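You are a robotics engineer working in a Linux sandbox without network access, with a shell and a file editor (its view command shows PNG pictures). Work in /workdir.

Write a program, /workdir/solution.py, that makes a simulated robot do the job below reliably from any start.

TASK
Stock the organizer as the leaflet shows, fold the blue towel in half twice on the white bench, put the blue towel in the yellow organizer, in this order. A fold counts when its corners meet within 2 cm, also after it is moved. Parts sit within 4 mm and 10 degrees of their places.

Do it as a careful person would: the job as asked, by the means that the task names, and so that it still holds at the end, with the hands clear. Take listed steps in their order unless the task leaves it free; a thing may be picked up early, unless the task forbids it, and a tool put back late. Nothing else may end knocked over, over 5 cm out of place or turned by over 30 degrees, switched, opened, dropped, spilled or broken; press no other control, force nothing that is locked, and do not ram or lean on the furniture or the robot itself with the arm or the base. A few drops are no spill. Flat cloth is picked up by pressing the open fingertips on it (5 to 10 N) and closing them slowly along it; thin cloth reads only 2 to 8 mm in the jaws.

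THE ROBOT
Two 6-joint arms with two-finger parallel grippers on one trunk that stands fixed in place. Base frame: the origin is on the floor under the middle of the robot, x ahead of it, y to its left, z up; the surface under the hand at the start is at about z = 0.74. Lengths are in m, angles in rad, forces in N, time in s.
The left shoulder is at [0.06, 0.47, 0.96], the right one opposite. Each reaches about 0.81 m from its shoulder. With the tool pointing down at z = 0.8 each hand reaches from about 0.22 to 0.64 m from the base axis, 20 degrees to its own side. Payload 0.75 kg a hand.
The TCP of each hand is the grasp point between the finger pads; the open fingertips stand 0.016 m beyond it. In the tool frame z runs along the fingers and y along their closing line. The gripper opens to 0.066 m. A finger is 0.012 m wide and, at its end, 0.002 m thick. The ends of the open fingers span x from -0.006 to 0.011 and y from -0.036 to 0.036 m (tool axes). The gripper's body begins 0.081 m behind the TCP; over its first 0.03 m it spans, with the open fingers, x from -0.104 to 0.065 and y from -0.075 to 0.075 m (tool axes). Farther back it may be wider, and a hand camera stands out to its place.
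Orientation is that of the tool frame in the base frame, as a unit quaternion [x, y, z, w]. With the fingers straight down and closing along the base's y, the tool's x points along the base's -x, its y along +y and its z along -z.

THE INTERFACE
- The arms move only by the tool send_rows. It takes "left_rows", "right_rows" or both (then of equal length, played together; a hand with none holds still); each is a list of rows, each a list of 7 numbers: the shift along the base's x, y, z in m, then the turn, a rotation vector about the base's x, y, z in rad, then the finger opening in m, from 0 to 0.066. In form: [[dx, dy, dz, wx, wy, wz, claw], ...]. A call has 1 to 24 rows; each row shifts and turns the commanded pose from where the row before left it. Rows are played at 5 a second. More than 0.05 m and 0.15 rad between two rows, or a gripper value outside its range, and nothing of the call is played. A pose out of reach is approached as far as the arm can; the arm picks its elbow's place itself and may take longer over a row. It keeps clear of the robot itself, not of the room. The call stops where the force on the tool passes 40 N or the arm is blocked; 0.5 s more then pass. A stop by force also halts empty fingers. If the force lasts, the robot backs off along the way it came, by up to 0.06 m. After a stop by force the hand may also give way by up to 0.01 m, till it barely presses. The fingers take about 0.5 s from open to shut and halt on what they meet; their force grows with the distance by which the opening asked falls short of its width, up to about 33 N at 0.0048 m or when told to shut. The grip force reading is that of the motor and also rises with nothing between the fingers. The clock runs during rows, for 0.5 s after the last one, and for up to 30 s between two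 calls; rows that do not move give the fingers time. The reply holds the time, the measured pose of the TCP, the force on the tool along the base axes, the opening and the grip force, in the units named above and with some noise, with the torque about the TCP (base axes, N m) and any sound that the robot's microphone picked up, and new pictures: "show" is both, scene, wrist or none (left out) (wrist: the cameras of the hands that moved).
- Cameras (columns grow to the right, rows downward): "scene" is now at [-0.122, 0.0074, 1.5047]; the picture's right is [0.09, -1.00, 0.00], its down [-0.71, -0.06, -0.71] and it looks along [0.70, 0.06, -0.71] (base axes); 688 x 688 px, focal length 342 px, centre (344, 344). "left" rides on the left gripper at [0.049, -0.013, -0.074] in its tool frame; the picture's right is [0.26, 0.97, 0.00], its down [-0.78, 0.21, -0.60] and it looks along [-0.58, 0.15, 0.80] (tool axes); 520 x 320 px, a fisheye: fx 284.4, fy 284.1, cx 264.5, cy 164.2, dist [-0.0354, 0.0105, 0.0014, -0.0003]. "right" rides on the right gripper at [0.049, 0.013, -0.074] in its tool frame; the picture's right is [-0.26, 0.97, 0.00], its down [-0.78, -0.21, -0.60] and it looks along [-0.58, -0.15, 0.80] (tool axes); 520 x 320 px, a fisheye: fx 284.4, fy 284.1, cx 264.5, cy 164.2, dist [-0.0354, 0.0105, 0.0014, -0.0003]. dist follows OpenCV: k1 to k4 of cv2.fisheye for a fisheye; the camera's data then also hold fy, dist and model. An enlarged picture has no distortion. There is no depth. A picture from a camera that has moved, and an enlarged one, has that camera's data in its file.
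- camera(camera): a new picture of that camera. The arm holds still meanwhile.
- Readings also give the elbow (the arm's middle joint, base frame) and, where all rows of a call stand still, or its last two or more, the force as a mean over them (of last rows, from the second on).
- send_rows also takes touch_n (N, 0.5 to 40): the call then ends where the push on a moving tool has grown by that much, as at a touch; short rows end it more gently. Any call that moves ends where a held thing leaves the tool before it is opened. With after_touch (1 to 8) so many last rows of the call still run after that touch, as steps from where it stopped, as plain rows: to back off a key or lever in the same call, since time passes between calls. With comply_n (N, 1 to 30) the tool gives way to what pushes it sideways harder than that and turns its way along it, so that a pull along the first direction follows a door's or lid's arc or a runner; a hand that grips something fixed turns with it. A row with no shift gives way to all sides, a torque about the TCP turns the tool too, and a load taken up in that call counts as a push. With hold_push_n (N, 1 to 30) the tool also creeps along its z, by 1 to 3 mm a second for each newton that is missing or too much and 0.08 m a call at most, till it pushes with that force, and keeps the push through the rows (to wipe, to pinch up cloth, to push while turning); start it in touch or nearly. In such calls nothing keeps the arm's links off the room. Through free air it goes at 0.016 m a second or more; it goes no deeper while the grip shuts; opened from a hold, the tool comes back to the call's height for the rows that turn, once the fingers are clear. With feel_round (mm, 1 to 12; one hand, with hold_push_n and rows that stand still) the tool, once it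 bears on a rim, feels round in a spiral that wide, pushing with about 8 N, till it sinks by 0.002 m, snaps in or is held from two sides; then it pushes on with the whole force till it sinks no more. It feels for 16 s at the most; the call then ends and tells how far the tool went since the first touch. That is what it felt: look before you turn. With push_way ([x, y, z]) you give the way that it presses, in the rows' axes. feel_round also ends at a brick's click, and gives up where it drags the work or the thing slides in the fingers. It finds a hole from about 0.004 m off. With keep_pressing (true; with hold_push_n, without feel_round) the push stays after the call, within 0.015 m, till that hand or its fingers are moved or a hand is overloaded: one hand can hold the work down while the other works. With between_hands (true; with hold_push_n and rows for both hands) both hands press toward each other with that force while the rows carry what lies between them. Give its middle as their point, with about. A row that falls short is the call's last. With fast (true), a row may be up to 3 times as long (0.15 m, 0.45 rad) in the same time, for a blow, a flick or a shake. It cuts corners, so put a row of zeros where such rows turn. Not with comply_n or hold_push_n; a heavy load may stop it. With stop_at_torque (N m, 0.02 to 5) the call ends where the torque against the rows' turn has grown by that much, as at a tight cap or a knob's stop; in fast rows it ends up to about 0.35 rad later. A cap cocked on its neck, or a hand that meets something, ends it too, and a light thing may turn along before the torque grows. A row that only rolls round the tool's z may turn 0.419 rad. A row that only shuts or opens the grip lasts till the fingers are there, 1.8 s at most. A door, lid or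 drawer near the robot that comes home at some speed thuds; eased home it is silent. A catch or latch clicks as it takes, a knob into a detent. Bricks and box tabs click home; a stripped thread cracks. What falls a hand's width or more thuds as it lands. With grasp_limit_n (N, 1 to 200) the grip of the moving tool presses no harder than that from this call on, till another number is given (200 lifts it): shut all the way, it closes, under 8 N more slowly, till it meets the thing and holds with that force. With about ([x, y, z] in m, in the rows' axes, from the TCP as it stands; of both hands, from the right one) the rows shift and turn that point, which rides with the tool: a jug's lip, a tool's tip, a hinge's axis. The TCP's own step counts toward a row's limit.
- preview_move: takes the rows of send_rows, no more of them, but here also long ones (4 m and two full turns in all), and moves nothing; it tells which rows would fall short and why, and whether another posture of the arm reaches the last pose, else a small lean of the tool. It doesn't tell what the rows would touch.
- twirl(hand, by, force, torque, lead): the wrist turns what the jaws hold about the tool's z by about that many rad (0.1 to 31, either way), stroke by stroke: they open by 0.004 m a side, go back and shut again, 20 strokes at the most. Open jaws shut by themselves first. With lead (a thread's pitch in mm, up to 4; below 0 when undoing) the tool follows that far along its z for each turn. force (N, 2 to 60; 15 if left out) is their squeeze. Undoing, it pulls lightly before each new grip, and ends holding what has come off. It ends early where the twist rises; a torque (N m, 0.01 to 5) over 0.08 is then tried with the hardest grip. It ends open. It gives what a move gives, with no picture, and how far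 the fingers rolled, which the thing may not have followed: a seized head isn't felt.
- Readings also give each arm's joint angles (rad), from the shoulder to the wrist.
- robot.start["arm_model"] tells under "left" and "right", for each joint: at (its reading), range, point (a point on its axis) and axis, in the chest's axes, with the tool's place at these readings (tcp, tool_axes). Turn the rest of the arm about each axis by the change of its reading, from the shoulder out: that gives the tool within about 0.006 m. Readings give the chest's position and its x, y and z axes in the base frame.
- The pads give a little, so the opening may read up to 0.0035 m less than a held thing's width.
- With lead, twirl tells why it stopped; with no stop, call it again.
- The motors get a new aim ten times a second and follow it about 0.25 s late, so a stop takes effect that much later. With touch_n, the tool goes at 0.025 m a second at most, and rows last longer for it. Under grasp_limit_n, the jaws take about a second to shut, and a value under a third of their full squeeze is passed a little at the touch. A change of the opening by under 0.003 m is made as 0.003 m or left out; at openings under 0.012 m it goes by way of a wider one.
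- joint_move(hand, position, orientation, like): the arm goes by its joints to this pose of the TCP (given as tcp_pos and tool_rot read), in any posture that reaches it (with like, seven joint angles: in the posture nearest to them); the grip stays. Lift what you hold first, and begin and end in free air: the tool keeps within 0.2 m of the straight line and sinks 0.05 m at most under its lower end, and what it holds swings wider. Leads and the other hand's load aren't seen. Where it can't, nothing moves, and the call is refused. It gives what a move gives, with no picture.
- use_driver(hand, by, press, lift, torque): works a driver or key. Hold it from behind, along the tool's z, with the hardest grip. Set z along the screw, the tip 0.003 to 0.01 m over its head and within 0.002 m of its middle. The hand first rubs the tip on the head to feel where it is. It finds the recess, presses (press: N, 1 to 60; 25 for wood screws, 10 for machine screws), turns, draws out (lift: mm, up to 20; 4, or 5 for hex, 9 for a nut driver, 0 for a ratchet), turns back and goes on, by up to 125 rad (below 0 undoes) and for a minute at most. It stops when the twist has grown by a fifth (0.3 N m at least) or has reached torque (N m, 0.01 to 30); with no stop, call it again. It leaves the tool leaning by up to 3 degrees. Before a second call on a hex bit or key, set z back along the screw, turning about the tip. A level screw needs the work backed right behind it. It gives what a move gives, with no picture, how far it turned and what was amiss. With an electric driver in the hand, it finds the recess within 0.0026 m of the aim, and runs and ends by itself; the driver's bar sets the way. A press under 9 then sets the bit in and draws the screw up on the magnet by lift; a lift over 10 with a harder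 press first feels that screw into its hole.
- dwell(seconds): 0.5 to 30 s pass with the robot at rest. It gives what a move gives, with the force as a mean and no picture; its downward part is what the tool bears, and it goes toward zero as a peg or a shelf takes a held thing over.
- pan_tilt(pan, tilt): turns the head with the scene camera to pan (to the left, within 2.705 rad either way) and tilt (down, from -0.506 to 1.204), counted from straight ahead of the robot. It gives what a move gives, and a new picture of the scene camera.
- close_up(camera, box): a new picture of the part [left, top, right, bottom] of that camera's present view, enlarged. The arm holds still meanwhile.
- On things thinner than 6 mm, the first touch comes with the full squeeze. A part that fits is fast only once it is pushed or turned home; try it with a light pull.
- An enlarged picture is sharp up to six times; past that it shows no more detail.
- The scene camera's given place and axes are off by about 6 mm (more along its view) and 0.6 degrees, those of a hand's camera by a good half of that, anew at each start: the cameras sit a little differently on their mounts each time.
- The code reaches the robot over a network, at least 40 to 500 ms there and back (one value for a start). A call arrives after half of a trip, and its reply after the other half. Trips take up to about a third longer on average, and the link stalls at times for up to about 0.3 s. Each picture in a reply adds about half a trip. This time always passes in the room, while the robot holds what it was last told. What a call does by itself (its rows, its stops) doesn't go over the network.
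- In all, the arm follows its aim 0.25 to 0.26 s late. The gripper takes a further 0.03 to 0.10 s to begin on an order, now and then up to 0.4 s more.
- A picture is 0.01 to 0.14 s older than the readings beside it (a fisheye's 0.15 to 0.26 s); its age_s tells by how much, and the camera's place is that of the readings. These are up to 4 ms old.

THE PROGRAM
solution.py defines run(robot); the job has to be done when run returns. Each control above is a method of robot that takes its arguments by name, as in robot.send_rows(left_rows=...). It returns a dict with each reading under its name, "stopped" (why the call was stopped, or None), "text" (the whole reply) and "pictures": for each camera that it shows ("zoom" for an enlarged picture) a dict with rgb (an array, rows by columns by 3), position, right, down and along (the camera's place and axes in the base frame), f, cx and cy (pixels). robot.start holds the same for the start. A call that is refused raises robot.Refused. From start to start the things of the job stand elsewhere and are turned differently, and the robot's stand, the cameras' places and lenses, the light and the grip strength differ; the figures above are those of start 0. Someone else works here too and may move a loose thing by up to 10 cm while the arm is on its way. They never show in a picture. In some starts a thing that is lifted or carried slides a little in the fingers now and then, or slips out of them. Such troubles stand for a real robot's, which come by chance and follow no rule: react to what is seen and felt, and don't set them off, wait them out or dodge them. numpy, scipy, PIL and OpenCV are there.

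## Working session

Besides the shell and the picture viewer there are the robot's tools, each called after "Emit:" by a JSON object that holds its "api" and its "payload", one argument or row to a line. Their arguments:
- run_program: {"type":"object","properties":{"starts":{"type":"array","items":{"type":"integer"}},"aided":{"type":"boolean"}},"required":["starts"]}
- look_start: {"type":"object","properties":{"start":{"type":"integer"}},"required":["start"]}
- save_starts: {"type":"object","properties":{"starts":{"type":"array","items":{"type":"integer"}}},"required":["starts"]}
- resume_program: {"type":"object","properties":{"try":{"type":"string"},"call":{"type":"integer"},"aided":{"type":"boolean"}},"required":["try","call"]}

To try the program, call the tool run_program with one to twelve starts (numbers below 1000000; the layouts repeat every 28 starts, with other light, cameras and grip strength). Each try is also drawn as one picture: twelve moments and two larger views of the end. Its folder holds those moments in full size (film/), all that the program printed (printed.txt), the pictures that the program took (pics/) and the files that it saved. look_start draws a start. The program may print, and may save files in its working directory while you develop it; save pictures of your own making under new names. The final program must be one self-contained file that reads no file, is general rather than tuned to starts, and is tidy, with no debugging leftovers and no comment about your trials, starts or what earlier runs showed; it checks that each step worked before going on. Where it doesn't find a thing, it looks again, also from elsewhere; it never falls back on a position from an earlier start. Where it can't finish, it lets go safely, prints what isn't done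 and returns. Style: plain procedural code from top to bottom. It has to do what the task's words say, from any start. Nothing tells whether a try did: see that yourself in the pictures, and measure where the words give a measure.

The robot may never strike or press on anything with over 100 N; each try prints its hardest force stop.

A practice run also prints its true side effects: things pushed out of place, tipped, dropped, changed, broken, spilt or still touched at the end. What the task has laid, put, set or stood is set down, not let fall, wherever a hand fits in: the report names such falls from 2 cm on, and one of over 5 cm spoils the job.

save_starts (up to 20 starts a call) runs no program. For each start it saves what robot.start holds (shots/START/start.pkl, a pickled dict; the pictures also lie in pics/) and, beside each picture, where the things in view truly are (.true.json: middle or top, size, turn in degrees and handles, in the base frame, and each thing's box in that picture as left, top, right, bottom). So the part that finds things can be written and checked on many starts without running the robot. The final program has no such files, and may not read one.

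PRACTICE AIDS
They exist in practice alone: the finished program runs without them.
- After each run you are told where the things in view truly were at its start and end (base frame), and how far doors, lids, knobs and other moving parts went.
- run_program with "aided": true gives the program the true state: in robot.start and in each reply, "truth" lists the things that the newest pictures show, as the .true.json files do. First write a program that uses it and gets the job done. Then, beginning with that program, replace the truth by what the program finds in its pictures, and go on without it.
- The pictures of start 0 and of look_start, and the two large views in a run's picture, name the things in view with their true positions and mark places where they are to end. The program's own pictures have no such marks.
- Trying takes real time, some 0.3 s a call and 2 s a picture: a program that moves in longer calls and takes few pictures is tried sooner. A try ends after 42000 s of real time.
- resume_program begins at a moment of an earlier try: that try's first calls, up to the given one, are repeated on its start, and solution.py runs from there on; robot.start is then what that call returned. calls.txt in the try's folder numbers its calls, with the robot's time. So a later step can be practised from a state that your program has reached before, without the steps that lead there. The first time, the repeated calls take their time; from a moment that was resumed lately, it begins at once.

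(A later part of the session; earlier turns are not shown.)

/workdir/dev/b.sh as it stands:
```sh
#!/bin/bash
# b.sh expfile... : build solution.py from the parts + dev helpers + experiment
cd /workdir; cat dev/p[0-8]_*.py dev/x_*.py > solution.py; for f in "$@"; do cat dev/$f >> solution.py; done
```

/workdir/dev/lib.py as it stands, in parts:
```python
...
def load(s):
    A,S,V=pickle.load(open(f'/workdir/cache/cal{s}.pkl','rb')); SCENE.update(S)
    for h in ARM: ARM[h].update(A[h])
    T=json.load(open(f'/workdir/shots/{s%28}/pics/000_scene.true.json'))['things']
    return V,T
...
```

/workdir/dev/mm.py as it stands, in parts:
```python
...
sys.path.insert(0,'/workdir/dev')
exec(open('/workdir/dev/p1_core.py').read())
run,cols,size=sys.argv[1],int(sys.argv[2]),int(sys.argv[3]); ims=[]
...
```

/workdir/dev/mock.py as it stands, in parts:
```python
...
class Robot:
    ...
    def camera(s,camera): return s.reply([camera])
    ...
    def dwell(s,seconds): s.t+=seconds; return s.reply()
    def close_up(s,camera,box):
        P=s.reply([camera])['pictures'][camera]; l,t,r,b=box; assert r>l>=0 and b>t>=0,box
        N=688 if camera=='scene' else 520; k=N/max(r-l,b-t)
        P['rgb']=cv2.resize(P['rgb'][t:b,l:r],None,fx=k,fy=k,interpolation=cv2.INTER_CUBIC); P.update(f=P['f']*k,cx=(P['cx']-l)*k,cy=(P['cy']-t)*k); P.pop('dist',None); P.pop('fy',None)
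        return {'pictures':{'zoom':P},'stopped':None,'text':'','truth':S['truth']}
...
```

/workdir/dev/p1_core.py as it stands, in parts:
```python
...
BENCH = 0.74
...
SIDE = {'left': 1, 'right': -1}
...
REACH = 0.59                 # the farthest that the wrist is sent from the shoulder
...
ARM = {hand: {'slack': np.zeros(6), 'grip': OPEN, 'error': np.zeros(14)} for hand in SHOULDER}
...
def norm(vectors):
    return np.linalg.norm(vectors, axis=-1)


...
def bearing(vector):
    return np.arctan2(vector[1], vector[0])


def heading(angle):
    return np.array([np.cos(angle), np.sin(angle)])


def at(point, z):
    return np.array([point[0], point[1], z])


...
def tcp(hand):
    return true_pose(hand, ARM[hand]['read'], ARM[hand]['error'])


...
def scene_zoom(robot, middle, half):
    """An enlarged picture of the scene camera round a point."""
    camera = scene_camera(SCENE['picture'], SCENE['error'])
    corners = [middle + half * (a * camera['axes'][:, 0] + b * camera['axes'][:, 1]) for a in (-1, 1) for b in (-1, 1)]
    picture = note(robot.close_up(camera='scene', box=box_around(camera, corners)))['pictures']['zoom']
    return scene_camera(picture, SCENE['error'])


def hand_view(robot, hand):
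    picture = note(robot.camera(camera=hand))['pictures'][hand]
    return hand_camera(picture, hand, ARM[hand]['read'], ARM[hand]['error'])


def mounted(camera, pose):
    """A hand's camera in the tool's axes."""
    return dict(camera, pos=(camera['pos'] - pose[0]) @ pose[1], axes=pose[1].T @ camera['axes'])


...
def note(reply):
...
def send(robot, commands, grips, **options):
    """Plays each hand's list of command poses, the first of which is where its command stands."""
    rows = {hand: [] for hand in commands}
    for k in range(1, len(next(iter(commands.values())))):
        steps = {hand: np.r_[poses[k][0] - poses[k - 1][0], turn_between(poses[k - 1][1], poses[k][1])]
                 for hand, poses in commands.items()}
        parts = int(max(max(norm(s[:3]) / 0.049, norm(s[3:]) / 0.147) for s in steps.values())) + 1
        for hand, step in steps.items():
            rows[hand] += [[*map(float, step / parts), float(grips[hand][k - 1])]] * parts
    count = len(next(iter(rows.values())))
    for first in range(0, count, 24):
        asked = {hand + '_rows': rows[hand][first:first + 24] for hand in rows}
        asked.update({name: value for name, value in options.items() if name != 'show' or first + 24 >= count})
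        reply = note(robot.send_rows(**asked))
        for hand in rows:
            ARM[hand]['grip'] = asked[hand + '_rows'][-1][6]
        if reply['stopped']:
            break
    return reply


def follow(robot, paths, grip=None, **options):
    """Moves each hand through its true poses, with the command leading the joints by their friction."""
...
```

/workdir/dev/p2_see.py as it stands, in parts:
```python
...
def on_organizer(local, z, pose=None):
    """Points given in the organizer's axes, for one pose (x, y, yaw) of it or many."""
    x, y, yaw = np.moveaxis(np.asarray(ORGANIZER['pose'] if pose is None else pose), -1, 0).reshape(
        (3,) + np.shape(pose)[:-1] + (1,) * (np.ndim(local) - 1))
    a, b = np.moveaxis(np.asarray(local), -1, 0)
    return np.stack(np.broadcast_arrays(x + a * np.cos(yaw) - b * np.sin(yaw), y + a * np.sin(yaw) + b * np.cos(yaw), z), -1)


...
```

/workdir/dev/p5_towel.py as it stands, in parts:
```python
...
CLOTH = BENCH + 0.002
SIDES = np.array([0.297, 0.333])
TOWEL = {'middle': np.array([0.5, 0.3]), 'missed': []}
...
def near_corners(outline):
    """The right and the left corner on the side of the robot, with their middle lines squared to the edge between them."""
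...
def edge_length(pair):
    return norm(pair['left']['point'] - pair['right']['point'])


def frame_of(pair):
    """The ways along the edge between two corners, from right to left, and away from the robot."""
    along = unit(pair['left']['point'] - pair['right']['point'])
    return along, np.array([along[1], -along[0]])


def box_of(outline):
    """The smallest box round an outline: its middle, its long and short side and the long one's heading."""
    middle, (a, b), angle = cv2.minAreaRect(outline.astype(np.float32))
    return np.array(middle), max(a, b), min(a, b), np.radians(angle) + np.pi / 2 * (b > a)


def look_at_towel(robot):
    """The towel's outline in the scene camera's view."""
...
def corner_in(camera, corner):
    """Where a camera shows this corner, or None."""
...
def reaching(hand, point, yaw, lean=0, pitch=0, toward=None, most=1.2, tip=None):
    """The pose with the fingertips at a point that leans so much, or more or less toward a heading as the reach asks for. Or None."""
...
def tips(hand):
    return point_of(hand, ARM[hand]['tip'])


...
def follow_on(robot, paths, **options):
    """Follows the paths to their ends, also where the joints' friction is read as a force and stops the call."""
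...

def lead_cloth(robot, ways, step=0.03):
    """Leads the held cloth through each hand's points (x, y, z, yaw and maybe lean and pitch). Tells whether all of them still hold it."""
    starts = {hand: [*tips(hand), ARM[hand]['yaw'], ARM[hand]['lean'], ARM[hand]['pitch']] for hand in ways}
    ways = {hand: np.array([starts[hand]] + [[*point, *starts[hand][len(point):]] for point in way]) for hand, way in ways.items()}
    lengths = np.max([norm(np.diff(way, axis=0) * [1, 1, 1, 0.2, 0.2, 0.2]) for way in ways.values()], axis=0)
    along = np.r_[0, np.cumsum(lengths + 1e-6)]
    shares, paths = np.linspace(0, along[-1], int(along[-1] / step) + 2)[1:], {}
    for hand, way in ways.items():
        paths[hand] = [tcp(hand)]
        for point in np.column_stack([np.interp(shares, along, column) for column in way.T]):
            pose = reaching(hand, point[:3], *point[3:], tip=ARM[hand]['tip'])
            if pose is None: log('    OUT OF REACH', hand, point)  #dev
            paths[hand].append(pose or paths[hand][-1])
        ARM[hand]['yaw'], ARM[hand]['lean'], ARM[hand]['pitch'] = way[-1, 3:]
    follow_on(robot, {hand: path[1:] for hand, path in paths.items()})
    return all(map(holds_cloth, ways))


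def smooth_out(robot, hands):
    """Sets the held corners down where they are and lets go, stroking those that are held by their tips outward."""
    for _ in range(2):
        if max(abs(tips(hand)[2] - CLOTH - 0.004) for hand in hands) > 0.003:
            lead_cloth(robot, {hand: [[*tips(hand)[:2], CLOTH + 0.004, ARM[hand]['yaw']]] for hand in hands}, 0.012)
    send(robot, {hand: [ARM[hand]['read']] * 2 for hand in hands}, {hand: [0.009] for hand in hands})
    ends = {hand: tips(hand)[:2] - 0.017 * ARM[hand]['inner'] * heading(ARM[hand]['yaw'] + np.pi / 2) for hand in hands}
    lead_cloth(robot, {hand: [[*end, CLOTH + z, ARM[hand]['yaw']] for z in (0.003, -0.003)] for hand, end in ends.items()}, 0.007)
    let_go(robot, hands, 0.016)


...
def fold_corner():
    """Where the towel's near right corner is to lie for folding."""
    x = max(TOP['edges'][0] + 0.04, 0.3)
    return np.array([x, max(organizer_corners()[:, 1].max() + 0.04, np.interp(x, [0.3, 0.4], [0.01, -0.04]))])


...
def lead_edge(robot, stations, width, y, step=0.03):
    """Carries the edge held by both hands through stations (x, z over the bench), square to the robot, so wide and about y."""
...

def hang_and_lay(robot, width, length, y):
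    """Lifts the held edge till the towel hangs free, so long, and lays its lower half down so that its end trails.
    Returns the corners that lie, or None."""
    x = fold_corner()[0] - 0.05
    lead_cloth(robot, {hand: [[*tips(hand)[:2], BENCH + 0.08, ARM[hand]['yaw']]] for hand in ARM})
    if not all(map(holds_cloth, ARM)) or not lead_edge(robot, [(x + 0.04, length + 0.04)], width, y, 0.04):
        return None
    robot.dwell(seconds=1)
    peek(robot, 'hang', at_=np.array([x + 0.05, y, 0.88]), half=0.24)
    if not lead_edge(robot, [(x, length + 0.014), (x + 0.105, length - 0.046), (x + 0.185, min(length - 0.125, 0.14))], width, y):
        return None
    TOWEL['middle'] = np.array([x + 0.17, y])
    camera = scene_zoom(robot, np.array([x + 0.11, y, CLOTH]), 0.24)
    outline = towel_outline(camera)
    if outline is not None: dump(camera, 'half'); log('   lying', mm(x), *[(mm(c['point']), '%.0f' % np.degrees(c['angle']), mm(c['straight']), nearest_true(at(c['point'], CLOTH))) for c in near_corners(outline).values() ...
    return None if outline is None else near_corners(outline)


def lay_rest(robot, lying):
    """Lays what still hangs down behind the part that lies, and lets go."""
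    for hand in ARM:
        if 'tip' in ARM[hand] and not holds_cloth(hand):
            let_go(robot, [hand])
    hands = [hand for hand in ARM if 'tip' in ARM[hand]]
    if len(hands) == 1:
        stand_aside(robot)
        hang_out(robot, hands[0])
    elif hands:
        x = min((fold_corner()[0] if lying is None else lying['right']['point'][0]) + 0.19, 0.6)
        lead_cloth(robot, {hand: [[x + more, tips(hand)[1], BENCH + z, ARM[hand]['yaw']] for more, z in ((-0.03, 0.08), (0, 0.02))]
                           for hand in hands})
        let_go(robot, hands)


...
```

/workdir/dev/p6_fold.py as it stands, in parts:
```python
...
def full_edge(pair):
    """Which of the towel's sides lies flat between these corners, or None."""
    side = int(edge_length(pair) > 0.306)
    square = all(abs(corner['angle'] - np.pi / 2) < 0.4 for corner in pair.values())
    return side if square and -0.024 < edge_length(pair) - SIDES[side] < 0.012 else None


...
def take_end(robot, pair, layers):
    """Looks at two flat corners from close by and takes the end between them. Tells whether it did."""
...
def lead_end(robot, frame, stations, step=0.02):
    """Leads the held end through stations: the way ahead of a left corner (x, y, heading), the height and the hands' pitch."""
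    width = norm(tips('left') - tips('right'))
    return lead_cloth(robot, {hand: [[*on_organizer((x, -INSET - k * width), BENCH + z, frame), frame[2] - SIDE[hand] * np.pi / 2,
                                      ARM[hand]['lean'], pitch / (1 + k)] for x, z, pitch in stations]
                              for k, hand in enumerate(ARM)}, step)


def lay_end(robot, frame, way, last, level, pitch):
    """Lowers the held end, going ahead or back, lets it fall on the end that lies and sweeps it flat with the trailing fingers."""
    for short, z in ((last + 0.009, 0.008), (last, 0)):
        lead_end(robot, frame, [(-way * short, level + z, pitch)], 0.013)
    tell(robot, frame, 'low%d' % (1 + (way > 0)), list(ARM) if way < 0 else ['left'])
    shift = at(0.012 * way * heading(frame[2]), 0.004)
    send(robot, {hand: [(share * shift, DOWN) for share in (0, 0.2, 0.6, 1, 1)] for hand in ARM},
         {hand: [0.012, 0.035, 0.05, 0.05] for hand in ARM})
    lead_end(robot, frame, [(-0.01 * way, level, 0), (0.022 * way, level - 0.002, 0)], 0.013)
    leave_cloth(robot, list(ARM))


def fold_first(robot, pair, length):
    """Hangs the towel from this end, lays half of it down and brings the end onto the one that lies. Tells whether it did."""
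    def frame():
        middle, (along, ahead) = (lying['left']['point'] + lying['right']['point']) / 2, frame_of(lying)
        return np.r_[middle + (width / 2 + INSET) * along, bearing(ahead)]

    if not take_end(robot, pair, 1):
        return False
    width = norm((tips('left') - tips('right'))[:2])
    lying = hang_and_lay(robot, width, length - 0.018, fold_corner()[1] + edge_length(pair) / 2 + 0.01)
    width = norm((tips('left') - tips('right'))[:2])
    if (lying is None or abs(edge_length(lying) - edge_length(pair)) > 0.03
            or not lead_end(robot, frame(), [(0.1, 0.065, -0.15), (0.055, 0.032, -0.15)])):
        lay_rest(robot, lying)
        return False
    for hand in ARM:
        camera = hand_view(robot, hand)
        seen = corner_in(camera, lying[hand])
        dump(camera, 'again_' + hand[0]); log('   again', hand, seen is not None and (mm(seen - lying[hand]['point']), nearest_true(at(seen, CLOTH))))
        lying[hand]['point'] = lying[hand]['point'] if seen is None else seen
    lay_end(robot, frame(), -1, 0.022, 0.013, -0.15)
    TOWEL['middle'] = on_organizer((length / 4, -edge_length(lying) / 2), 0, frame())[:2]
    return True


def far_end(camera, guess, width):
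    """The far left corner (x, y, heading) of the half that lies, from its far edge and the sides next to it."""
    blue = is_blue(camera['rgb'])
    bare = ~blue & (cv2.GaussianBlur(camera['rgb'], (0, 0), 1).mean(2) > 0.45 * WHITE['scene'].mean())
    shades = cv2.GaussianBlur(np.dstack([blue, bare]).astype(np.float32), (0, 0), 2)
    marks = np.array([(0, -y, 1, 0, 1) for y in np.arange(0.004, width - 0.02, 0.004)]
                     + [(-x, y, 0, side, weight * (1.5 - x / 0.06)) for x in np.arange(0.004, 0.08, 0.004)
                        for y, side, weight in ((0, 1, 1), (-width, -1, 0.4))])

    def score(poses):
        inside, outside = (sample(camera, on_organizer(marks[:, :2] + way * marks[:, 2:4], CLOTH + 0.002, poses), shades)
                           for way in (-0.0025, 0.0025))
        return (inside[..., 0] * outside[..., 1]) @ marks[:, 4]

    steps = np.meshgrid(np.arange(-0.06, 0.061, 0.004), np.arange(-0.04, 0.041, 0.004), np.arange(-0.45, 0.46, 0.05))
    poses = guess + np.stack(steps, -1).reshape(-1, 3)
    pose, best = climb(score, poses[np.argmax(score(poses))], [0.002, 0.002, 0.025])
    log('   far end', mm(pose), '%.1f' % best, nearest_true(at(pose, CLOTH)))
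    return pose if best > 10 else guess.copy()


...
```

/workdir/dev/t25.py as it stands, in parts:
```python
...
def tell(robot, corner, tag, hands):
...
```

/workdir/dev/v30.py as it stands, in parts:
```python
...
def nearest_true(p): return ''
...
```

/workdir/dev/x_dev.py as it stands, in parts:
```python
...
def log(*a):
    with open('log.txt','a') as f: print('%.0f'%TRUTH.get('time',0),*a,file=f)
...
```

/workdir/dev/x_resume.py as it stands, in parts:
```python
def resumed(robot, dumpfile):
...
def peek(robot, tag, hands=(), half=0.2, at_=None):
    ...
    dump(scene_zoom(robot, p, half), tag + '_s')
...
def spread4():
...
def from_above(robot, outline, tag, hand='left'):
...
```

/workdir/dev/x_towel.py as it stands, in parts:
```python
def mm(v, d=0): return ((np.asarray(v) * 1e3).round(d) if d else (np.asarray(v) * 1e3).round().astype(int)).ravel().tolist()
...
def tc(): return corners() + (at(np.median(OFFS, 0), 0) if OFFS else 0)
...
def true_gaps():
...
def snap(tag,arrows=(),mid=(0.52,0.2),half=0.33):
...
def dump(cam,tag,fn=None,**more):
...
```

```bash
cd /workdir; python3 - <<'E'
s=open('dev/p1_core.py').read()
s=s.replace("""        parts = int(max(max(norm(s[:3]) / 0.049, norm(s[3:]) / 0.147) for s in steps.values())) + 1
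""","""        parts = int(max(max(norm(s[:3]) / 0.049, norm(s[3:]) / 0.147) for s in steps.values()) / (3 if 'fast' in options else 1)) + 1
""")
open('dev/p1_core.py','w').write(s)
E
cat > dev/e29.py <<'E'

def whip(robot, rows, **o):
    paths = {}
    for hand in ARM:
        P = tips(hand) + np.cumsum([[dx, 0, dz] for dx, dz in rows], 0)
        paths[hand] = [reaching(hand, p, ARM[hand]['yaw'], ARM[hand]['lean'], ARM[hand]['pitch'], tip=ARM[hand]['tip']) for p in P]
        if any(p is None for p in paths[hand]): return log('UNREACH', hand, P)
    t0 = TRUTH['time']; r = follow(robot, paths, **o); log('  whip %.2f' % (r['time'] - t0), len(rows), r['stopped'], [ARM[h]['width'] for h in ARM], mm(tips('left')), mm(tips('right')))
def lying_log(robot, tag):
    cam = scene_zoom(robot, np.array([0.44, 0.18, CLOTH]), 0.24); dump(cam, tag); log(tag, mm(tc()))
def run(robot):
    resumed(robot, '026_start0/top02.pkl')
    for h in ARM: ARM[h]['camera'] = mounted(hand_view(robot, h), tcp(h))
    pair = near_corners(look_at_towel(robot)); snap('flat'); width, length = np.roll(SIDES, full_edge(pair))
    if not take_end(robot, pair, 1): return
    width = norm((tips('left') - tips('right'))[:2]) - 0.006; y = fold_corner()[1] + edge_length(pair) / 2 + 0.01; L = length - 0.018
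    lead_cloth(robot, {hand: [[*tips(hand)[:2], BENCH + 0.08, ARM[hand]['yaw']]] for hand in ARM})
    def hang(x, c):
        lead_edge(robot, [(x, L + c)], width, y, 0.04); robot.dwell(seconds=3); hand_view(robot, 'left'); 
    hang(0.33, 0.05); lying_log(robot, 'hang')
    whip(robot, [(0.06, 0), (0.06, 0), (-0.06, 0)], fast=True)
    for k in range(10):
        r = note(robot.close_up(camera='scene', box=[300, 300, 330, 330]) if 0 else robot.camera(camera='scene')); log('   sw %.2f' % r['time'], r['pictures']['scene'].get('age_s'), mm(tc()[:, [0, 2]]))
    for tag, x, c, rows in (('slow', 0.45, 0.03, [(-0.02, -0.015)] * 12),
                            ('f1', 0.33, 0.05, [(.06, 0)] * 2 + [(-.06, -.04), (-.05, -.08), (-.04, -.06)]),
                            ('f1b', 0.33, 0.07, [(.06, 0)] * 2 + [(-.06, -.03), (-.05, -.09), (-.04, -.08)]),
                            ('n1', 0.35, 0.03, [(.049, 0)] * 2 + [(-.042, -.02)] + [(-.03, -.039)] * 4),
                            ('fslow', 0.28, 0.03, [(0.02, -0.015)] * 12),
                            ('ff1', 0.42, 0.05, [(-.06, 0)] * 2 + [(.06, -.04), (.05, -.08), (.04, -.06)])):
        hang(x, c); whip(robot, rows, fast=True); lying_log(robot, tag)
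E
dev/b.sh e29.py; sed -n 1,60p dev/mm.py
```

```text
# mm.py RUN cols size pattern... : montage of raw dumps, e.g. 0:hang_s 4:half:1
import sys,glob,pickle,cv2,numpy as np
sys.path.insert(0,'/workdir/dev')
exec(open('/workdir/dev/p1_core.py').read())
run,cols,size=sys.argv[1],int(sys.argv[2]),int(sys.argv[3]); ims=[]
for spec in sys.argv[4:]:
    s,tag,*k=spec.split(':'); F=sorted(glob.glob(f'/workdir/runs/{run}_start{s}/w*_{tag}.pkl')) if not tag.isdigit() else [f'/workdir/runs/{run}_start{s}/top{int(tag):02d}.pkl']
    for i,f in enumerate(F):
        if k and str(i) not in k[0].split(','): continue
        D=pickle.load(open(f,'rb')); c=D['cam']; im=c['rgb'][...,::-1].copy(); sc=size/max(im.shape[:2])
        im=cv2.resize(im,None,fx=sc,fy=sc,interpolation=cv2.INTER_AREA)
        if D.get('tc') is not None:
            for j,p in enumerate(D['tc']):
                u=tuple(int(v) for v in project(c,p)*sc); cv2.circle(im,u,2,(0,0,255),1); cv2.putText(im,str(j),(u[0]+3,u[1]),0,0.4,(0,0,255),1)
        cv2.putText(im,f'{s} {tag} {i}',(3,14),0,0.5,(0,255,0),1); ims.append(im)
H=max(i.shape[0] for i in ims); ims=[cv2.copyMakeBorder(i,0,H-i.shape[0],0,size-i.shape[1],0) for i in ims]
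ims+=[ims[0]*0]*(-len(ims)%cols)
cv2.imwrite('/workdir/view/a.png',np.vstack([np.hstack(ims[i:i+cols]) for i in range(0,len(ims),cols)]))
```

Emit:
{"api": "resume_program", "payload": {
  "try": "026_start0",
  "call": 61,
  "aided": true
}}

```text
start 0: the program crashed; ended at 168 s after 17 calls; force stops 0; side effects: shop towel is still touched; picture: runs/055_start0/film.png
truly, at the start (base frame, m): yellow organizer middle [0.462, 0.026, 0.755], turned -81.0 degrees; brass pipe nipple middle [0.318, -0.196, 0.759], turned -177.0 degrees; brass pipe nipple middle [0.632, -0.241, 0.765], turned 127.0 degrees; brass pipe nipple middle [0.553, -0.187, 0.772], turned 106.0 degrees; brass pipe nipple middle [0.576, -0.286, 0.778], turned -31.0 degrees; brass pipe nipple middle [0.661, -0.173, 0.784], turned -54.0 degrees; brass pipe nipple middle [0.438, -0.279, 0.791], turned -87.0 degrees; black pipe nipple middle [0.552, -0.35, 0.759], turned -84.0 degrees; black pipe nipple middle [0.343, -0.355, 0.765], turned -179.0 degrees; black pipe nipple middle [0.451, -0.177, 0.772], turned -65.0 degrees; black pipe nipple middle [0.296, -0.277, 0.778], turned 66.0 degrees; black pipe nipple middle [0.35, -0.257, 0.784], turned 119.0 degrees; black pipe nipple middle [0.504, -0.215, 0.791], turned 176.0 degrees; blue towel middle [0.475, 0.37, 0.755], its own corners [[0.439, 0.372, 0.741], [0.402, 0.289, 0.764], [0.508, 0.244, 0.741], [0.585, 0.468, 0.741]], 36% lying open; white bench top [0.595, 0.215, 0.74], turned -90.0 degrees; yellow organizer top [0.516, 0.034, 0.744], turned -81.0 degrees
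truly, at the end (base frame, m): yellow organizer middle [0.509, -0.238, 0.755], turned -81.0 degrees; brass pipe nipple middle [0.318, -0.196, 0.759], turned -177.0 degrees; brass pipe nipple middle [0.654, -0.355, 0.765], turned 128.0 degrees; brass pipe nipple middle [0.58, -0.367, 0.772], turned 111.0 degrees; brass pipe nipple middle [0.601, -0.364, 0.778], turned -8.0 degrees; brass pipe nipple middle [0.694, -0.348, 0.784], turned -63.0 degrees; brass pipe nipple middle [0.456, -0.387, 0.791], turned -92.0 degrees; black pipe nipple middle [0.557, -0.373, 0.759], turned -83.0 degrees; black pipe nipple middle [0.341, -0.359, 0.765], turned 176.0 degrees; black pipe nipple middle [0.485, -0.386, 0.772], turned -69.0 degrees; black pipe nipple middle [0.296, -0.277, 0.778], turned 66.0 degrees; black pipe nipple middle [0.374, -0.403, 0.784], turned 113.0 degrees; black pipe nipple middle [0.532, -0.378, 0.791], turned 171.0 degrees; blue towel middle [0.375, 0.157, 0.973], its own corners [[0.384, 0.3, 1.108], [0.374, 0.037, 1.096], [0.34, 0.034, 0.819], [0.354, 0.289, 0.804]], 11% lying open; white bench top [0.595, 0.215, 0.74], turned -90.0 degrees; yellow organizer top [0.564, -0.229, 0.744], turned -81.0 degrees
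Traceback (most recent call last):
  File "solution.py", line 2510, in run
    r = note(robot.close_up(camera='scene', box=[300, 300, 330, 330]) if 0 else robot.camera(camera='scene')); log('   sw %.2f' % r['time'], r['pictures']['scene'].get('age_s'), mm(tc()[:, [0, 2]]))
                                                                                                                                  ~^^^^^^^^
KeyError: 'time'
```

```bash
cd /workdir; python3 - <<'E'
s=open('dev/e29.py').read()
s=s.replace("log('   sw %.2f' % r['time'], r['pictures']['scene'].get('age_s'), mm(tc()[:, [0, 2]]))","log('   sw', mm(tc()[2:, [0, 2]]))\n    t = TRUTH['time']; log('took', note(robot.dwell(seconds=0.5))['time'] - t)")
open('dev/e29.py','w').write(s)
E
dev/b.sh e29.py; cat runs/055_start0/log.txt
```

```text
144 TOP 0 flat 0.85 [315, 312, 741, 282, 22, 741, 609, -6, 742, 570, 270, 741]
151    over left ([0, 4], 'c0[-2,-3,-1]')
151    over right ([3, 1], 'c1[-3,-4,-1]')
154     down ([1, 0, -2], [-8, -3, -3]) ([0, 1, -3], [9, -6, 3])
158     closed ('left', 0.0025, 'c0[-1,18,2]') ('right', 0.0022, 'c1[-17,-17,1]')
162 hang [334, 300, 1112, 322, 29, 1101, 333, 5, 819, 332, 289, 808]
168   SLOW 6.1 time: 167.8 | left_tcp_pos: [0.3881, 0.2853, 1.1214] | left_tool_rot: [0.705, 0.708, 0.01, -0.036] | left_wrist_force: [13.7, -8.2, 7.0] | left_moment: [-0.14, -0.37, -0.04] | left_grip_width: 0.0025 | left_gripper_force: 15.1 | left_joint angles: [0.532, 0.129, 0.0, 1.203,
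168   whip 6.10 3 None [0.0025, 0.002] [396, 276, 1106] [391, 52, 1107]
```

Emit:
{"api": "resume_program", "payload": {
  "try": "026_start0",
  "call": 61,
  "aided": true
}}

```text
start 0: the program ran to its end; ended at 227 s after 57 calls; force stops 0; side effects: shop towel is still touched; picture: runs/056_start0/film.png
truly, at the start (base frame, m): yellow organizer middle [0.462, 0.026, 0.755], turned -81.0 degrees; brass pipe nipple middle [0.318, -0.196, 0.759], turned -177.0 degrees; brass pipe nipple middle [0.632, -0.241, 0.765], turned 127.0 degrees; brass pipe nipple middle [0.553, -0.187, 0.772], turned 106.0 degrees; brass pipe nipple middle [0.576, -0.286, 0.778], turned -31.0 degrees; brass pipe nipple middle [0.661, -0.173, 0.784], turned -54.0 degrees; brass pipe nipple middle [0.438, -0.279, 0.791], turned -87.0 degrees; black pipe nipple middle [0.552, -0.35, 0.759], turned -84.0 degrees; black pipe nipple middle [0.343, -0.355, 0.765], turned -179.0 degrees; black pipe nipple middle [0.451, -0.177, 0.772], turned -65.0 degrees; black pipe nipple middle [0.296, -0.277, 0.778], turned 66.0 degrees; black pipe nipple middle [0.35, -0.257, 0.784], turned 119.0 degrees; black pipe nipple middle [0.504, -0.215, 0.791], turned 176.0 degrees; blue towel middle [0.475, 0.37, 0.755], its own corners [[0.439, 0.372, 0.741], [0.402, 0.289, 0.764], [0.508, 0.244, 0.741], [0.585, 0.468, 0.741]], 36% lying open; white bench top [0.595, 0.215, 0.74], turned -90.0 degrees; yellow organizer top [0.516, 0.034, 0.744], turned -81.0 degrees
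truly, at the end (base frame, m): yellow organizer middle [0.509, -0.238, 0.755], turned -81.0 degrees; brass pipe nipple middle [0.318, -0.196, 0.759], turned -177.0 degrees; brass pipe nipple middle [0.58, -0.367, 0.772], turned 111.0 degrees; brass pipe nipple middle [0.601, -0.364, 0.778], turned -8.0 degrees; brass pipe nipple middle [0.694, -0.348, 0.784], turned -63.0 degrees; brass pipe nipple middle [0.456, -0.387, 0.791], turned -92.0 degrees; black pipe nipple middle [0.557, -0.373, 0.759], turned -83.0 degrees; black pipe nipple middle [0.341, -0.359, 0.765], turned 176.0 degrees; black pipe nipple middle [0.485, -0.386, 0.772], turned -69.0 degrees; black pipe nipple middle [0.296, -0.277, 0.778], turned 66.0 degrees; black pipe nipple middle [0.374, -0.403, 0.784], turned 113.0 degrees; black pipe nipple middle [0.532, -0.378, 0.791], turned 171.0 degrees; blue towel middle [0.4, 0.161, 0.808], its own corners [[0.436, 0.306, 0.924], [0.432, 0.025, 0.916], [0.284, 0.013, 0.741], [0.29, 0.307, 0.749]], 50% lying open; white bench top [0.595, 0.215, 0.74], turned -90.0 degrees; yellow organizer top [0.564, -0.229, 0.744], turned -81.0 degrees; leaflet middle [0.83, -0.048, 0.873], turned -90.0 degrees
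```

```bash
cd /workdir; cut -c1-200 runs/056_start0/log.txt; python3 dev/mm.py 056 3 380 0:slow 0:f1 0:f1b 0:n1 0:fslow 0:ff1
```

```text
144 TOP 0 flat 0.85 [315, 312, 741, 282, 22, 741, 609, -6, 742, 570, 270, 741]
151    over left ([0, 4], 'c0[-1,-3,-1]')
151    over right ([3, 1], 'c1[-3,-4,-1]')
154     down ([1, 0, -2], [-2, -6, -4]) ([-1, 3, -3], [15, -1, 1])
158     closed ('left', 0.0027, 'c0[0,19,1]') ('right', 0.0027, 'c1[-17,-20,1]')
162 hang [335, 299, 1112, 325, 27, 1103, 353, 10, 820, 320, 289, 809]
168   SLOW 6.0 time: 167.8 | left_tcp_pos: [0.3905, 0.2833, 1.122] | left_tool_rot: [0.703, 0.71, 0.012, -0.036] | left_wrist_force: [12.8, -8.0, 6.2] | left_moment: [-0.12, -0.38, -0.02] | left_grip_
168   whip 6.00 3 None [0.0027, 0.0025] [398, 274, 1106] [392, 54, 1110]
168    sw [357, 823, 356, 805]
168    sw [431, 821, 369, 803]
168    sw [447, 822, 415, 804]
168    sw [379, 822, 328, 811]
168    sw [459, 825, 406, 803]
168    sw [394, 822, 358, 805]
168    sw [428, 820, 375, 803]
168    sw [429, 821, 379, 804]
168    sw [405, 821, 364, 805]
168    sw [437, 822, 379, 803]
173 took 5.399999999999977
182   whip 7.30 12 None [0.0027, 0.0027] [210, 289, 908] [212, 47, 902]
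182 slow [206, 307, 909, 206, 17, 906, 397, 15, 749, 402, 301, 743]
190   whip 6.00 5 None [0.0027, 0.0025] [299, 284, 925] [302, 50, 932]
190 f1 [294, 303, 925, 292, 24, 931, 439, 4, 748, 447, 294, 741]
199   whip 6.00 5 None [0.0027, 0.0027] [305, 286, 927] [296, 52, 925]
199 f1b [300, 305, 927, 284, 27, 926, 425, 7, 748, 441, 298, 741]
208   whip 6.30 7 None [0.0027, 0.0027] [280, 277, 904] [289, 43, 906]
208 n1 [275, 295, 904, 284, 15, 910, 434, -3, 747, 443, 288, 741]
218   whip 7.40 12 None [0.0027, 0.0027] [522, 279, 905] [517, 45, 898]
218 fslow [520, 299, 906, 510, 25, 888, 345, 21, 741, 338, 310, 748]
226   whip 6.00 5 None [0.0027, 0.0027] [448, 283, 923] [449, 44, 925]
226 ff1 [444, 302, 924, 441, 21, 917, 293, 9, 741, 299, 303, 749]
```

View /workdir/view/a.png

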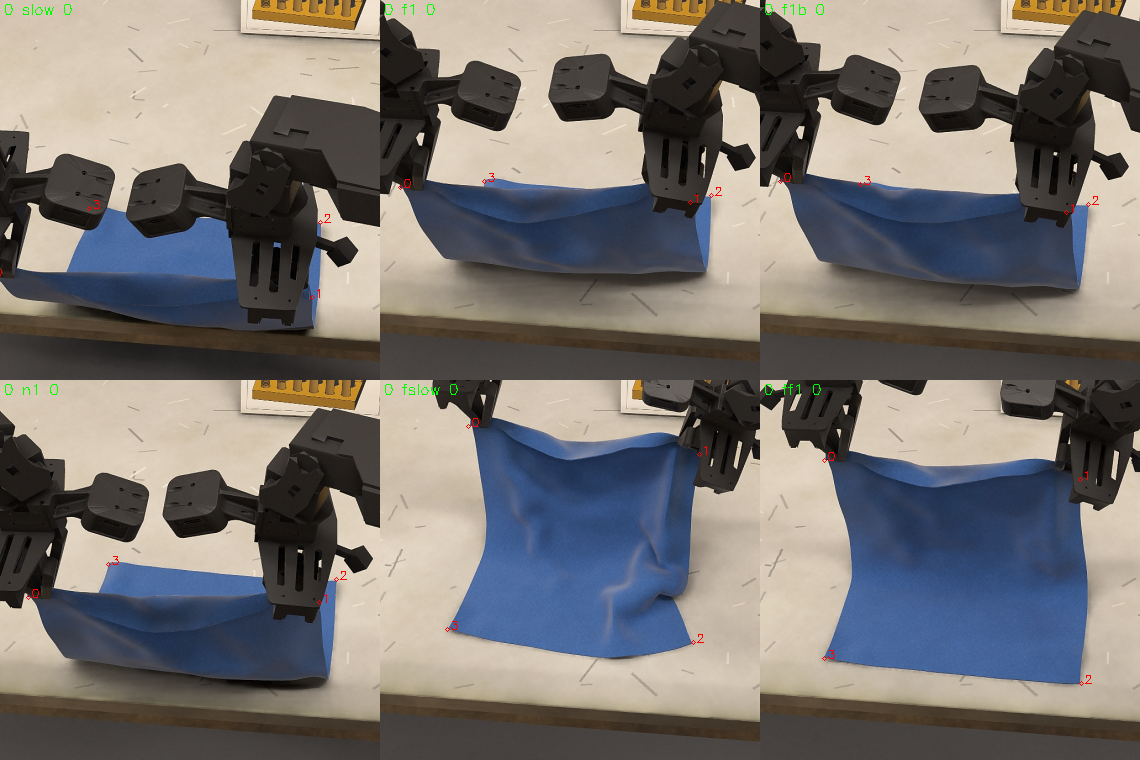

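```bash
cd /workdir; cp dev/p5_towel.py dev/old_p5_054.py; cp dev/p6_fold.py dev/old_p6_054.py; python3 - <<'E'
import re
s=open('dev/p5_towel.py').read()
a=s.index('def hang_and_lay'); b=s.index('def lay_rest')
s=s[:a]+'''def hang_and_swing(robot, width, length, end, way):
    """Lifts the held edge till the towel hangs free, so long, and swings its end out ahead or back,
    so that it lands flat with its middle at a point. Tells whether both hands still hold it."""
    lead_cloth(robot, {hand: [[*tips(hand)[:2], BENCH + 0.08, ARM[hand]['yaw']]] for hand in ARM})
    if not all(map(holds_cloth, ARM)) or not lead_edge(robot, [(end[0] - 0.115 * way, length + 0.05)], width, end[1], 0.04):
        return False
    note(robot.dwell(seconds=3))
    peek(robot, 'hang', at_=at(end - [0.115 * way, 0], 0.92), half=0.24)
    shifts = np.array([[0.06, 0, 0], [0.12, 0, 0], [0.06, 0, -0.04], [0.01, 0, -0.12], [-0.03, 0, -0.18]]) * [way, 1, 1]
    follow(robot, {hand: cloth_path(hand, [[*(tips(hand) + shift), ARM[hand]['yaw'], ARM[hand]['lean'], 0] for shift in shifts])
                   for hand in ARM}, fast=True)
    TOWEL['middle'] = end - [0.15 * way, 0]
    return all(map(holds_cloth, ARM))


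'''+s[b:]
a=s.index("        paths[hand] = [tcp(hand)]\n        for point in np.column_stack"); b=s.index('def smooth_out')
s=s[:a]+'''        paths[hand] = cloth_path(hand, np.column_stack([np.interp(shares, along, column) for column in way.T]))
        ARM[hand]['yaw'], ARM[hand]['lean'], ARM[hand]['pitch'] = way[-1, 3:]
    follow_on(robot, paths)
    return all(map(holds_cloth, ways))


'''+s[b:]
s=s.replace("def lead_cloth(robot, ways, step=0.03):",'''def cloth_path(hand, points):
    """The poses that bring the holding fingertips to these points (x, y, z, yaw, lean, pitch), as far as they reach."""
    path = [tcp(hand)]
    for point in np.array(points):
        pose = reaching(hand, point[:3], *point[3:], tip=ARM[hand]['tip'])
        if pose is None: log('    OUT OF REACH', hand, point)  #dev
        path.append(pose or path[-1])
    return path[1:]


def lead_cloth(robot, ways, step=0.03):''')
open('dev/p5_towel.py','w').write(s)
s=open('dev/p6_fold.py').read()
a=s.index('def fold_first'); b=s.index('def far_end')
s=s[:a]+'''def fold_first(robot, pair, length):
    """Hangs the towel from this end, swings the other one out ahead and lays the held one on it. Tells whether it did."""
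    if not take_end(robot, pair, 1):
        return False
    width = norm((tips('left') - tips('right'))[:2])
    end = fold_corner() + [length / 2 + 0.005, edge_length(pair) / 2]
    guess = np.array([end[0], end[1] + edge_length(pair) / 2, 0])
    if not hang_and_swing(robot, width - 0.004, length - 0.025, end, 1) or not lead_end(robot, guess, [(-0.2, 0.115, 0)]):
        return False
    camera = scene_zoom(robot, at(end - [0.04, 0], CLOTH), 0.22); dump(camera, 'up1_s')
    corner = far_end(camera, guess, edge_length(pair))
    tell(robot, corner, 'held1', [])
    lead_end(robot, corner, [(-length / 2, length / 2 - PAR.get('h', 0.055), 0.1), (-0.09, 0.06, 0.25), (-0.055, 0.035, 0.3)])
    lying = {hand: {'point': on_organizer((0, -k * edge_length(pair)), 0, corner)[:2], 'inward': -heading(corner[2] + SIDE[hand] * np.pi / 4)}
             for k, hand in enumerate(ARM)}
    for hand in ARM:
        camera = hand_view(robot, hand)
        seen = corner_in(camera, lying[hand])
        dump(camera, 'again_' + hand[0]); log('   again', hand, seen is not None and (mm(seen - lying[hand]['point']), nearest_true(at(seen, CLOTH))))
        lying[hand]['point'] = lying[hand]['point'] if seen is None else seen
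    middle, (along, ahead) = (lying['left']['point'] + lying['right']['point']) / 2, frame_of(lying)
    corner = np.r_[middle + (norm(tips('left') - tips('right')) / 2 + INSET) * along, bearing(ahead)]
    lay_end(robot, corner, 1, PAR.get('last', 0.025), PAR.get('level', 0.012), 0.3)
    TOWEL['middle'] = on_organizer((-length / 4, -edge_length(lying) / 2), 0, corner)[:2]
    return True


'''+s[b:]
s=s.replace("""list(ARM) if way < 0 else ['left'])""","list(ARM))")
open('dev/p6_fold.py','w').write(s)
E
cat > dev/e30.py <<'E'

VAR = ['']; PAR = {}
def pop():
    Q = json.load(open('/workdir/dev/queue.json'))
    if 'mock' not in os.getcwd(): json.dump(Q[1:], open('/workdir/dev/queue.json', 'w'))
    return Q[int(os.environ.get('V', 0))]
def show(robot, tag):
    outline = look_at_towel(robot); snap(tag); log(tag, spread4(), true_gaps(), box_of(outline)); return outline
def run(robot):
    global INSET
    v = VAR[0] = pop(); resumed(robot, '026_start0/top02.pkl'); log('VARIANT', v); PAR.update(eval('dict(%s)' % v.split(':')[1]))
    for h in ARM: ARM[h]['camera'] = mounted(hand_view(robot, h), tcp(h))
    INSET = PAR.get('inset', 0.022)
    pair = near_corners(look_at_towel(robot)); snap('flat'); width, length = np.roll(SIDES, full_edge(pair))
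    if fold_first(robot, pair, length):
        outline = show(robot, 'F1'); from_above(robot, outline, 'F1')
E
echo '["all:","all:inset=0.045"]' > dev/queue.json; dev/b.sh e30.py
```

```text
(no output)
```

Emit:
{"api": "resume_program", "payload": {
  "try": "026_start0",
  "call": 61,
  "aided": true
}}

```text
start 0: the program ran to its end; ended at 194 s after 33 calls; force stops 0; side effects: none; picture: runs/057_start0/film.png
truly, at the start (base frame, m): yellow organizer middle [0.462, 0.026, 0.755], turned -81.0 degrees; brass pipe nipple middle [0.318, -0.196, 0.759], turned -177.0 degrees; brass pipe nipple middle [0.632, -0.241, 0.765], turned 127.0 degrees; brass pipe nipple middle [0.553, -0.187, 0.772], turned 106.0 degrees; brass pipe nipple middle [0.576, -0.286, 0.778], turned -31.0 degrees; brass pipe nipple middle [0.661, -0.173, 0.784], turned -54.0 degrees; brass pipe nipple middle [0.438, -0.279, 0.791], turned -87.0 degrees; black pipe nipple middle [0.552, -0.35, 0.759], turned -84.0 degrees; black pipe nipple middle [0.343, -0.355, 0.765], turned -179.0 degrees; black pipe nipple middle [0.451, -0.177, 0.772], turned -65.0 degrees; black pipe nipple middle [0.296, -0.277, 0.778], turned 66.0 degrees; black pipe nipple middle [0.35, -0.257, 0.784], turned 119.0 degrees; black pipe nipple middle [0.504, -0.215, 0.791], turned 176.0 degrees; blue towel middle [0.475, 0.37, 0.755], its own corners [[0.439, 0.372, 0.741], [0.402, 0.289, 0.764], [0.508, 0.244, 0.741], [0.585, 0.468, 0.741]], 36% lying open; white bench top [0.595, 0.215, 0.74], turned -90.0 degrees; yellow organizer top [0.516, 0.034, 0.744], turned -81.0 degrees
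truly, at the end (base frame, m): yellow organizer middle [0.509, -0.238, 0.755], turned -81.0 degrees; brass pipe nipple middle [0.318, -0.196, 0.759], turned -177.0 degrees; brass pipe nipple middle [0.654, -0.355, 0.765], turned 128.0 degrees; brass pipe nipple middle [0.58, -0.367, 0.772], turned 111.0 degrees; brass pipe nipple middle [0.601, -0.364, 0.778], turned -8.0 degrees; brass pipe nipple middle [0.694, -0.348, 0.784], turned -63.0 degrees; brass pipe nipple middle [0.456, -0.387, 0.791], turned -92.0 degrees; black pipe nipple middle [0.557, -0.373, 0.759], turned -83.0 degrees; black pipe nipple middle [0.341, -0.359, 0.765], turned 176.0 degrees; black pipe nipple middle [0.485, -0.386, 0.772], turned -69.0 degrees; black pipe nipple middle [0.296, -0.277, 0.778], turned 66.0 degrees; black pipe nipple middle [0.374, -0.403, 0.784], turned 113.0 degrees; black pipe nipple middle [0.532, -0.378, 0.791], turned 171.0 degrees; blue towel middle [0.36, 0.142, 0.743], its own corners [[0.402, 0.281, 0.756], [0.382, -0.006, 0.756], [0.467, -0.008, 0.747], [0.48, 0.279, 0.741]], 61% lying open; white bench top [0.595, 0.215, 0.74], turned -90.0 degrees; yellow organizer top [0.564, -0.229, 0.744], turned -81.0 degrees
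```

Emit:
{"api": "resume_program", "payload": {
  "try": "026_start0",
  "call": 61,
  "aided": true
}}

```text
start 0: the program ran to its end; ended at 162 s after 12 calls; force stops 1, the hardest at 48 N; side effects: none; picture: runs/058_start0/film.png
truly, at the start (base frame, m): yellow organizer middle [0.462, 0.026, 0.755], turned -81.0 degrees; brass pipe nipple middle [0.318, -0.196, 0.759], turned -177.0 degrees; brass pipe nipple middle [0.632, -0.241, 0.765], turned 127.0 degrees; brass pipe nipple middle [0.553, -0.187, 0.772], turned 106.0 degrees; brass pipe nipple middle [0.576, -0.286, 0.778], turned -31.0 degrees; brass pipe nipple middle [0.661, -0.173, 0.784], turned -54.0 degrees; brass pipe nipple middle [0.438, -0.279, 0.791], turned -87.0 degrees; black pipe nipple middle [0.552, -0.35, 0.759], turned -84.0 degrees; black pipe nipple middle [0.343, -0.355, 0.765], turned -179.0 degrees; black pipe nipple middle [0.451, -0.177, 0.772], turned -65.0 degrees; black pipe nipple middle [0.296, -0.277, 0.778], turned 66.0 degrees; black pipe nipple middle [0.35, -0.257, 0.784], turned 119.0 degrees; black pipe nipple middle [0.504, -0.215, 0.791], turned 176.0 degrees; blue towel middle [0.475, 0.37, 0.755], its own corners [[0.439, 0.372, 0.741], [0.402, 0.289, 0.764], [0.508, 0.244, 0.741], [0.585, 0.468, 0.741]], 36% lying open; white bench top [0.595, 0.215, 0.74], turned -90.0 degrees; yellow organizer top [0.516, 0.034, 0.744], turned -81.0 degrees
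truly, at the end (base frame, m): yellow organizer middle [0.509, -0.238, 0.755], turned -81.0 degrees; brass pipe nipple middle [0.318, -0.196, 0.759], turned -177.0 degrees; brass pipe nipple middle [0.654, -0.355, 0.765], turned 128.0 degrees; brass pipe nipple middle [0.58, -0.367, 0.772], turned 111.0 degrees; brass pipe nipple middle [0.601, -0.364, 0.778], turned -8.0 degrees; brass pipe nipple middle [0.694, -0.348, 0.784], turned -63.0 degrees; brass pipe nipple middle [0.456, -0.387, 0.791], turned -92.0 degrees; black pipe nipple middle [0.557, -0.373, 0.759], turned -83.0 degrees; black pipe nipple middle [0.341, -0.359, 0.765], turned 176.0 degrees; black pipe nipple middle [0.485, -0.386, 0.772], turned -69.0 degrees; black pipe nipple middle [0.296, -0.277, 0.778], turned 66.0 degrees; black pipe nipple middle [0.532, -0.378, 0.791], turned 171.0 degrees; blue towel middle [0.447, 0.147, 0.744], its own corners [[0.304, 0.307, 0.741], [0.293, 0.031, 0.741], [0.598, -0.004, 0.742], [0.56, 0.274, 0.741]], 81% lying open; white bench top [0.595, 0.215, 0.74], turned -90.0 degrees; yellow organizer top [0.564, -0.229, 0.744], turned -81.0 degrees
```

```bash
cd /workdir; cut -c1-220 runs/057_start0/log.txt; tail -5 runs/058_start0/log.txt | cut -c1-200; python3 dev/mm.py 057 3 400 0:up1_s 0:again_l 0:again_r 0:low2_s 0:1 0:F1_above
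```

```text
144 VARIANT all:
144 TOP 0 flat 0.85 [315, 312, 741, 282, 22, 741, 609, -6, 742, 570, 270, 741]
151    over left ([0, 2], 'c0[-2,-1,-1]')
151    over right ([3, 1], 'c1[-3,-4,-1]')
154     down ([1, 0, -2], [-2, -3, 4]) ([-1, 1, -3], [8, -2, 10])
159     closed ('left', 0.0025, 'c0[-1,19,2]') ('right', 0.0022, 'c1[-18,-16,1]')
166    hang [361, 291, 1105, 350, 18, 1094, 363, -4, 812, 360, 277, 800] [] 
171    far end [415, 279, -147] 17.7 c3[76,-10,-1]
171       held1 [-142,-20,116] [-101,-257,115] | [-149,-1,118] [-110,-281,119] [89,-286,7] [76,2,1]
175    again left False
175    again right False
178       low2 [-25,-22,12] [-26,-261,10] | [-27,-3,14] [-39,-282,13] [90,-281,7] [76,6,1]
190 TOP 1 F1 0.61 [412, 277, 756, 392, -10, 756, 477, -12, 747, 490, 275, 741]
190 F1 MAX 301  (array([0.3858, 0.1404]), 0.29880502820014954, 0.20530027151107788, np.float64(1.5177610715826226))
151    over left ([0, 2], 'c0[-2,0,-1]')
151    over right ([6, 9], 'c1[-6,-12,-1]')
154   STOP row 4 (left hand): the force on the tool passed its limit at 48 N (the  [1.3, -1.1, -18.4] [2.8, 11.6, 4.1]
154     down ([2, 4, 6], [-6, -7, -9]) ([-1, 3, 4], [13, 2, -1])
158     closed ('left', 0.0, 'c0[-39,42,-7]') ('right', 0.0025, 'c1[-29,-29,1]')
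```

View /workdir/view/a.png

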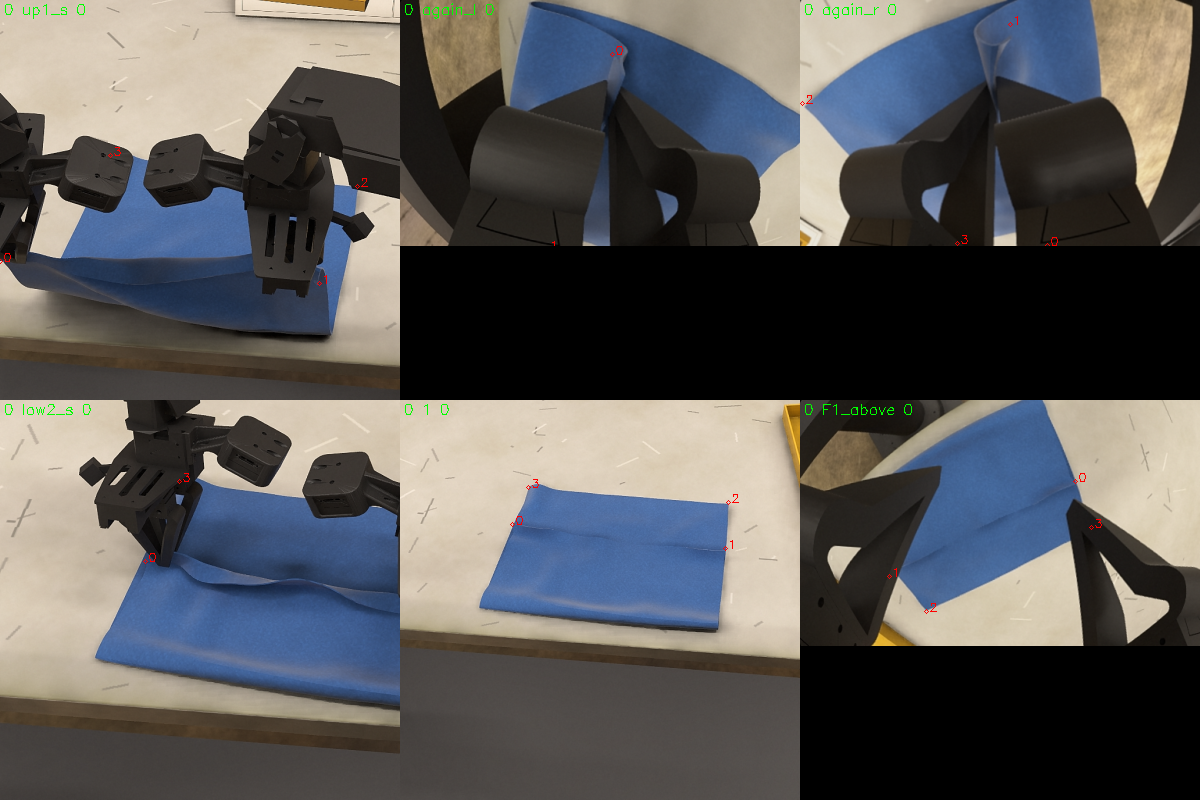

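```bash
cd /workdir; sed -n 1,22p dev/cloth.py | cut -c1-220
```

```text
# local cloth model (dev only): XPBD grid with plastic hinges, bench + self friction. z=0 is the bench.
import sys; sys.path.insert(0,'/workdir/dev')
import numpy as np,cv2,jit
SRC='''
cnt=0
for b in range(NB):
    c=0.0*G
    for k in range(BL[b,0],BL[b,1]):
        q=(X[T[k,0]]+X[T[k,1]]+X[T[k,2]])*0.33333333
        TC[k]=q
        c+=q
    BC[b]=c*BW[b]
for i in range(N):
    p=X[i]
    for b in range(NB):
        d=p-BC[b]
        if dot(d,d)<BR2:
            for k in range(BL[b,0],BL[b,1]):
                d=p-TC[k]
                if dot(d,d)<TR2 and cnt<19000:
                    q=U[i]-TU[k]
                    if dot(q,q)>NEAR2:
```

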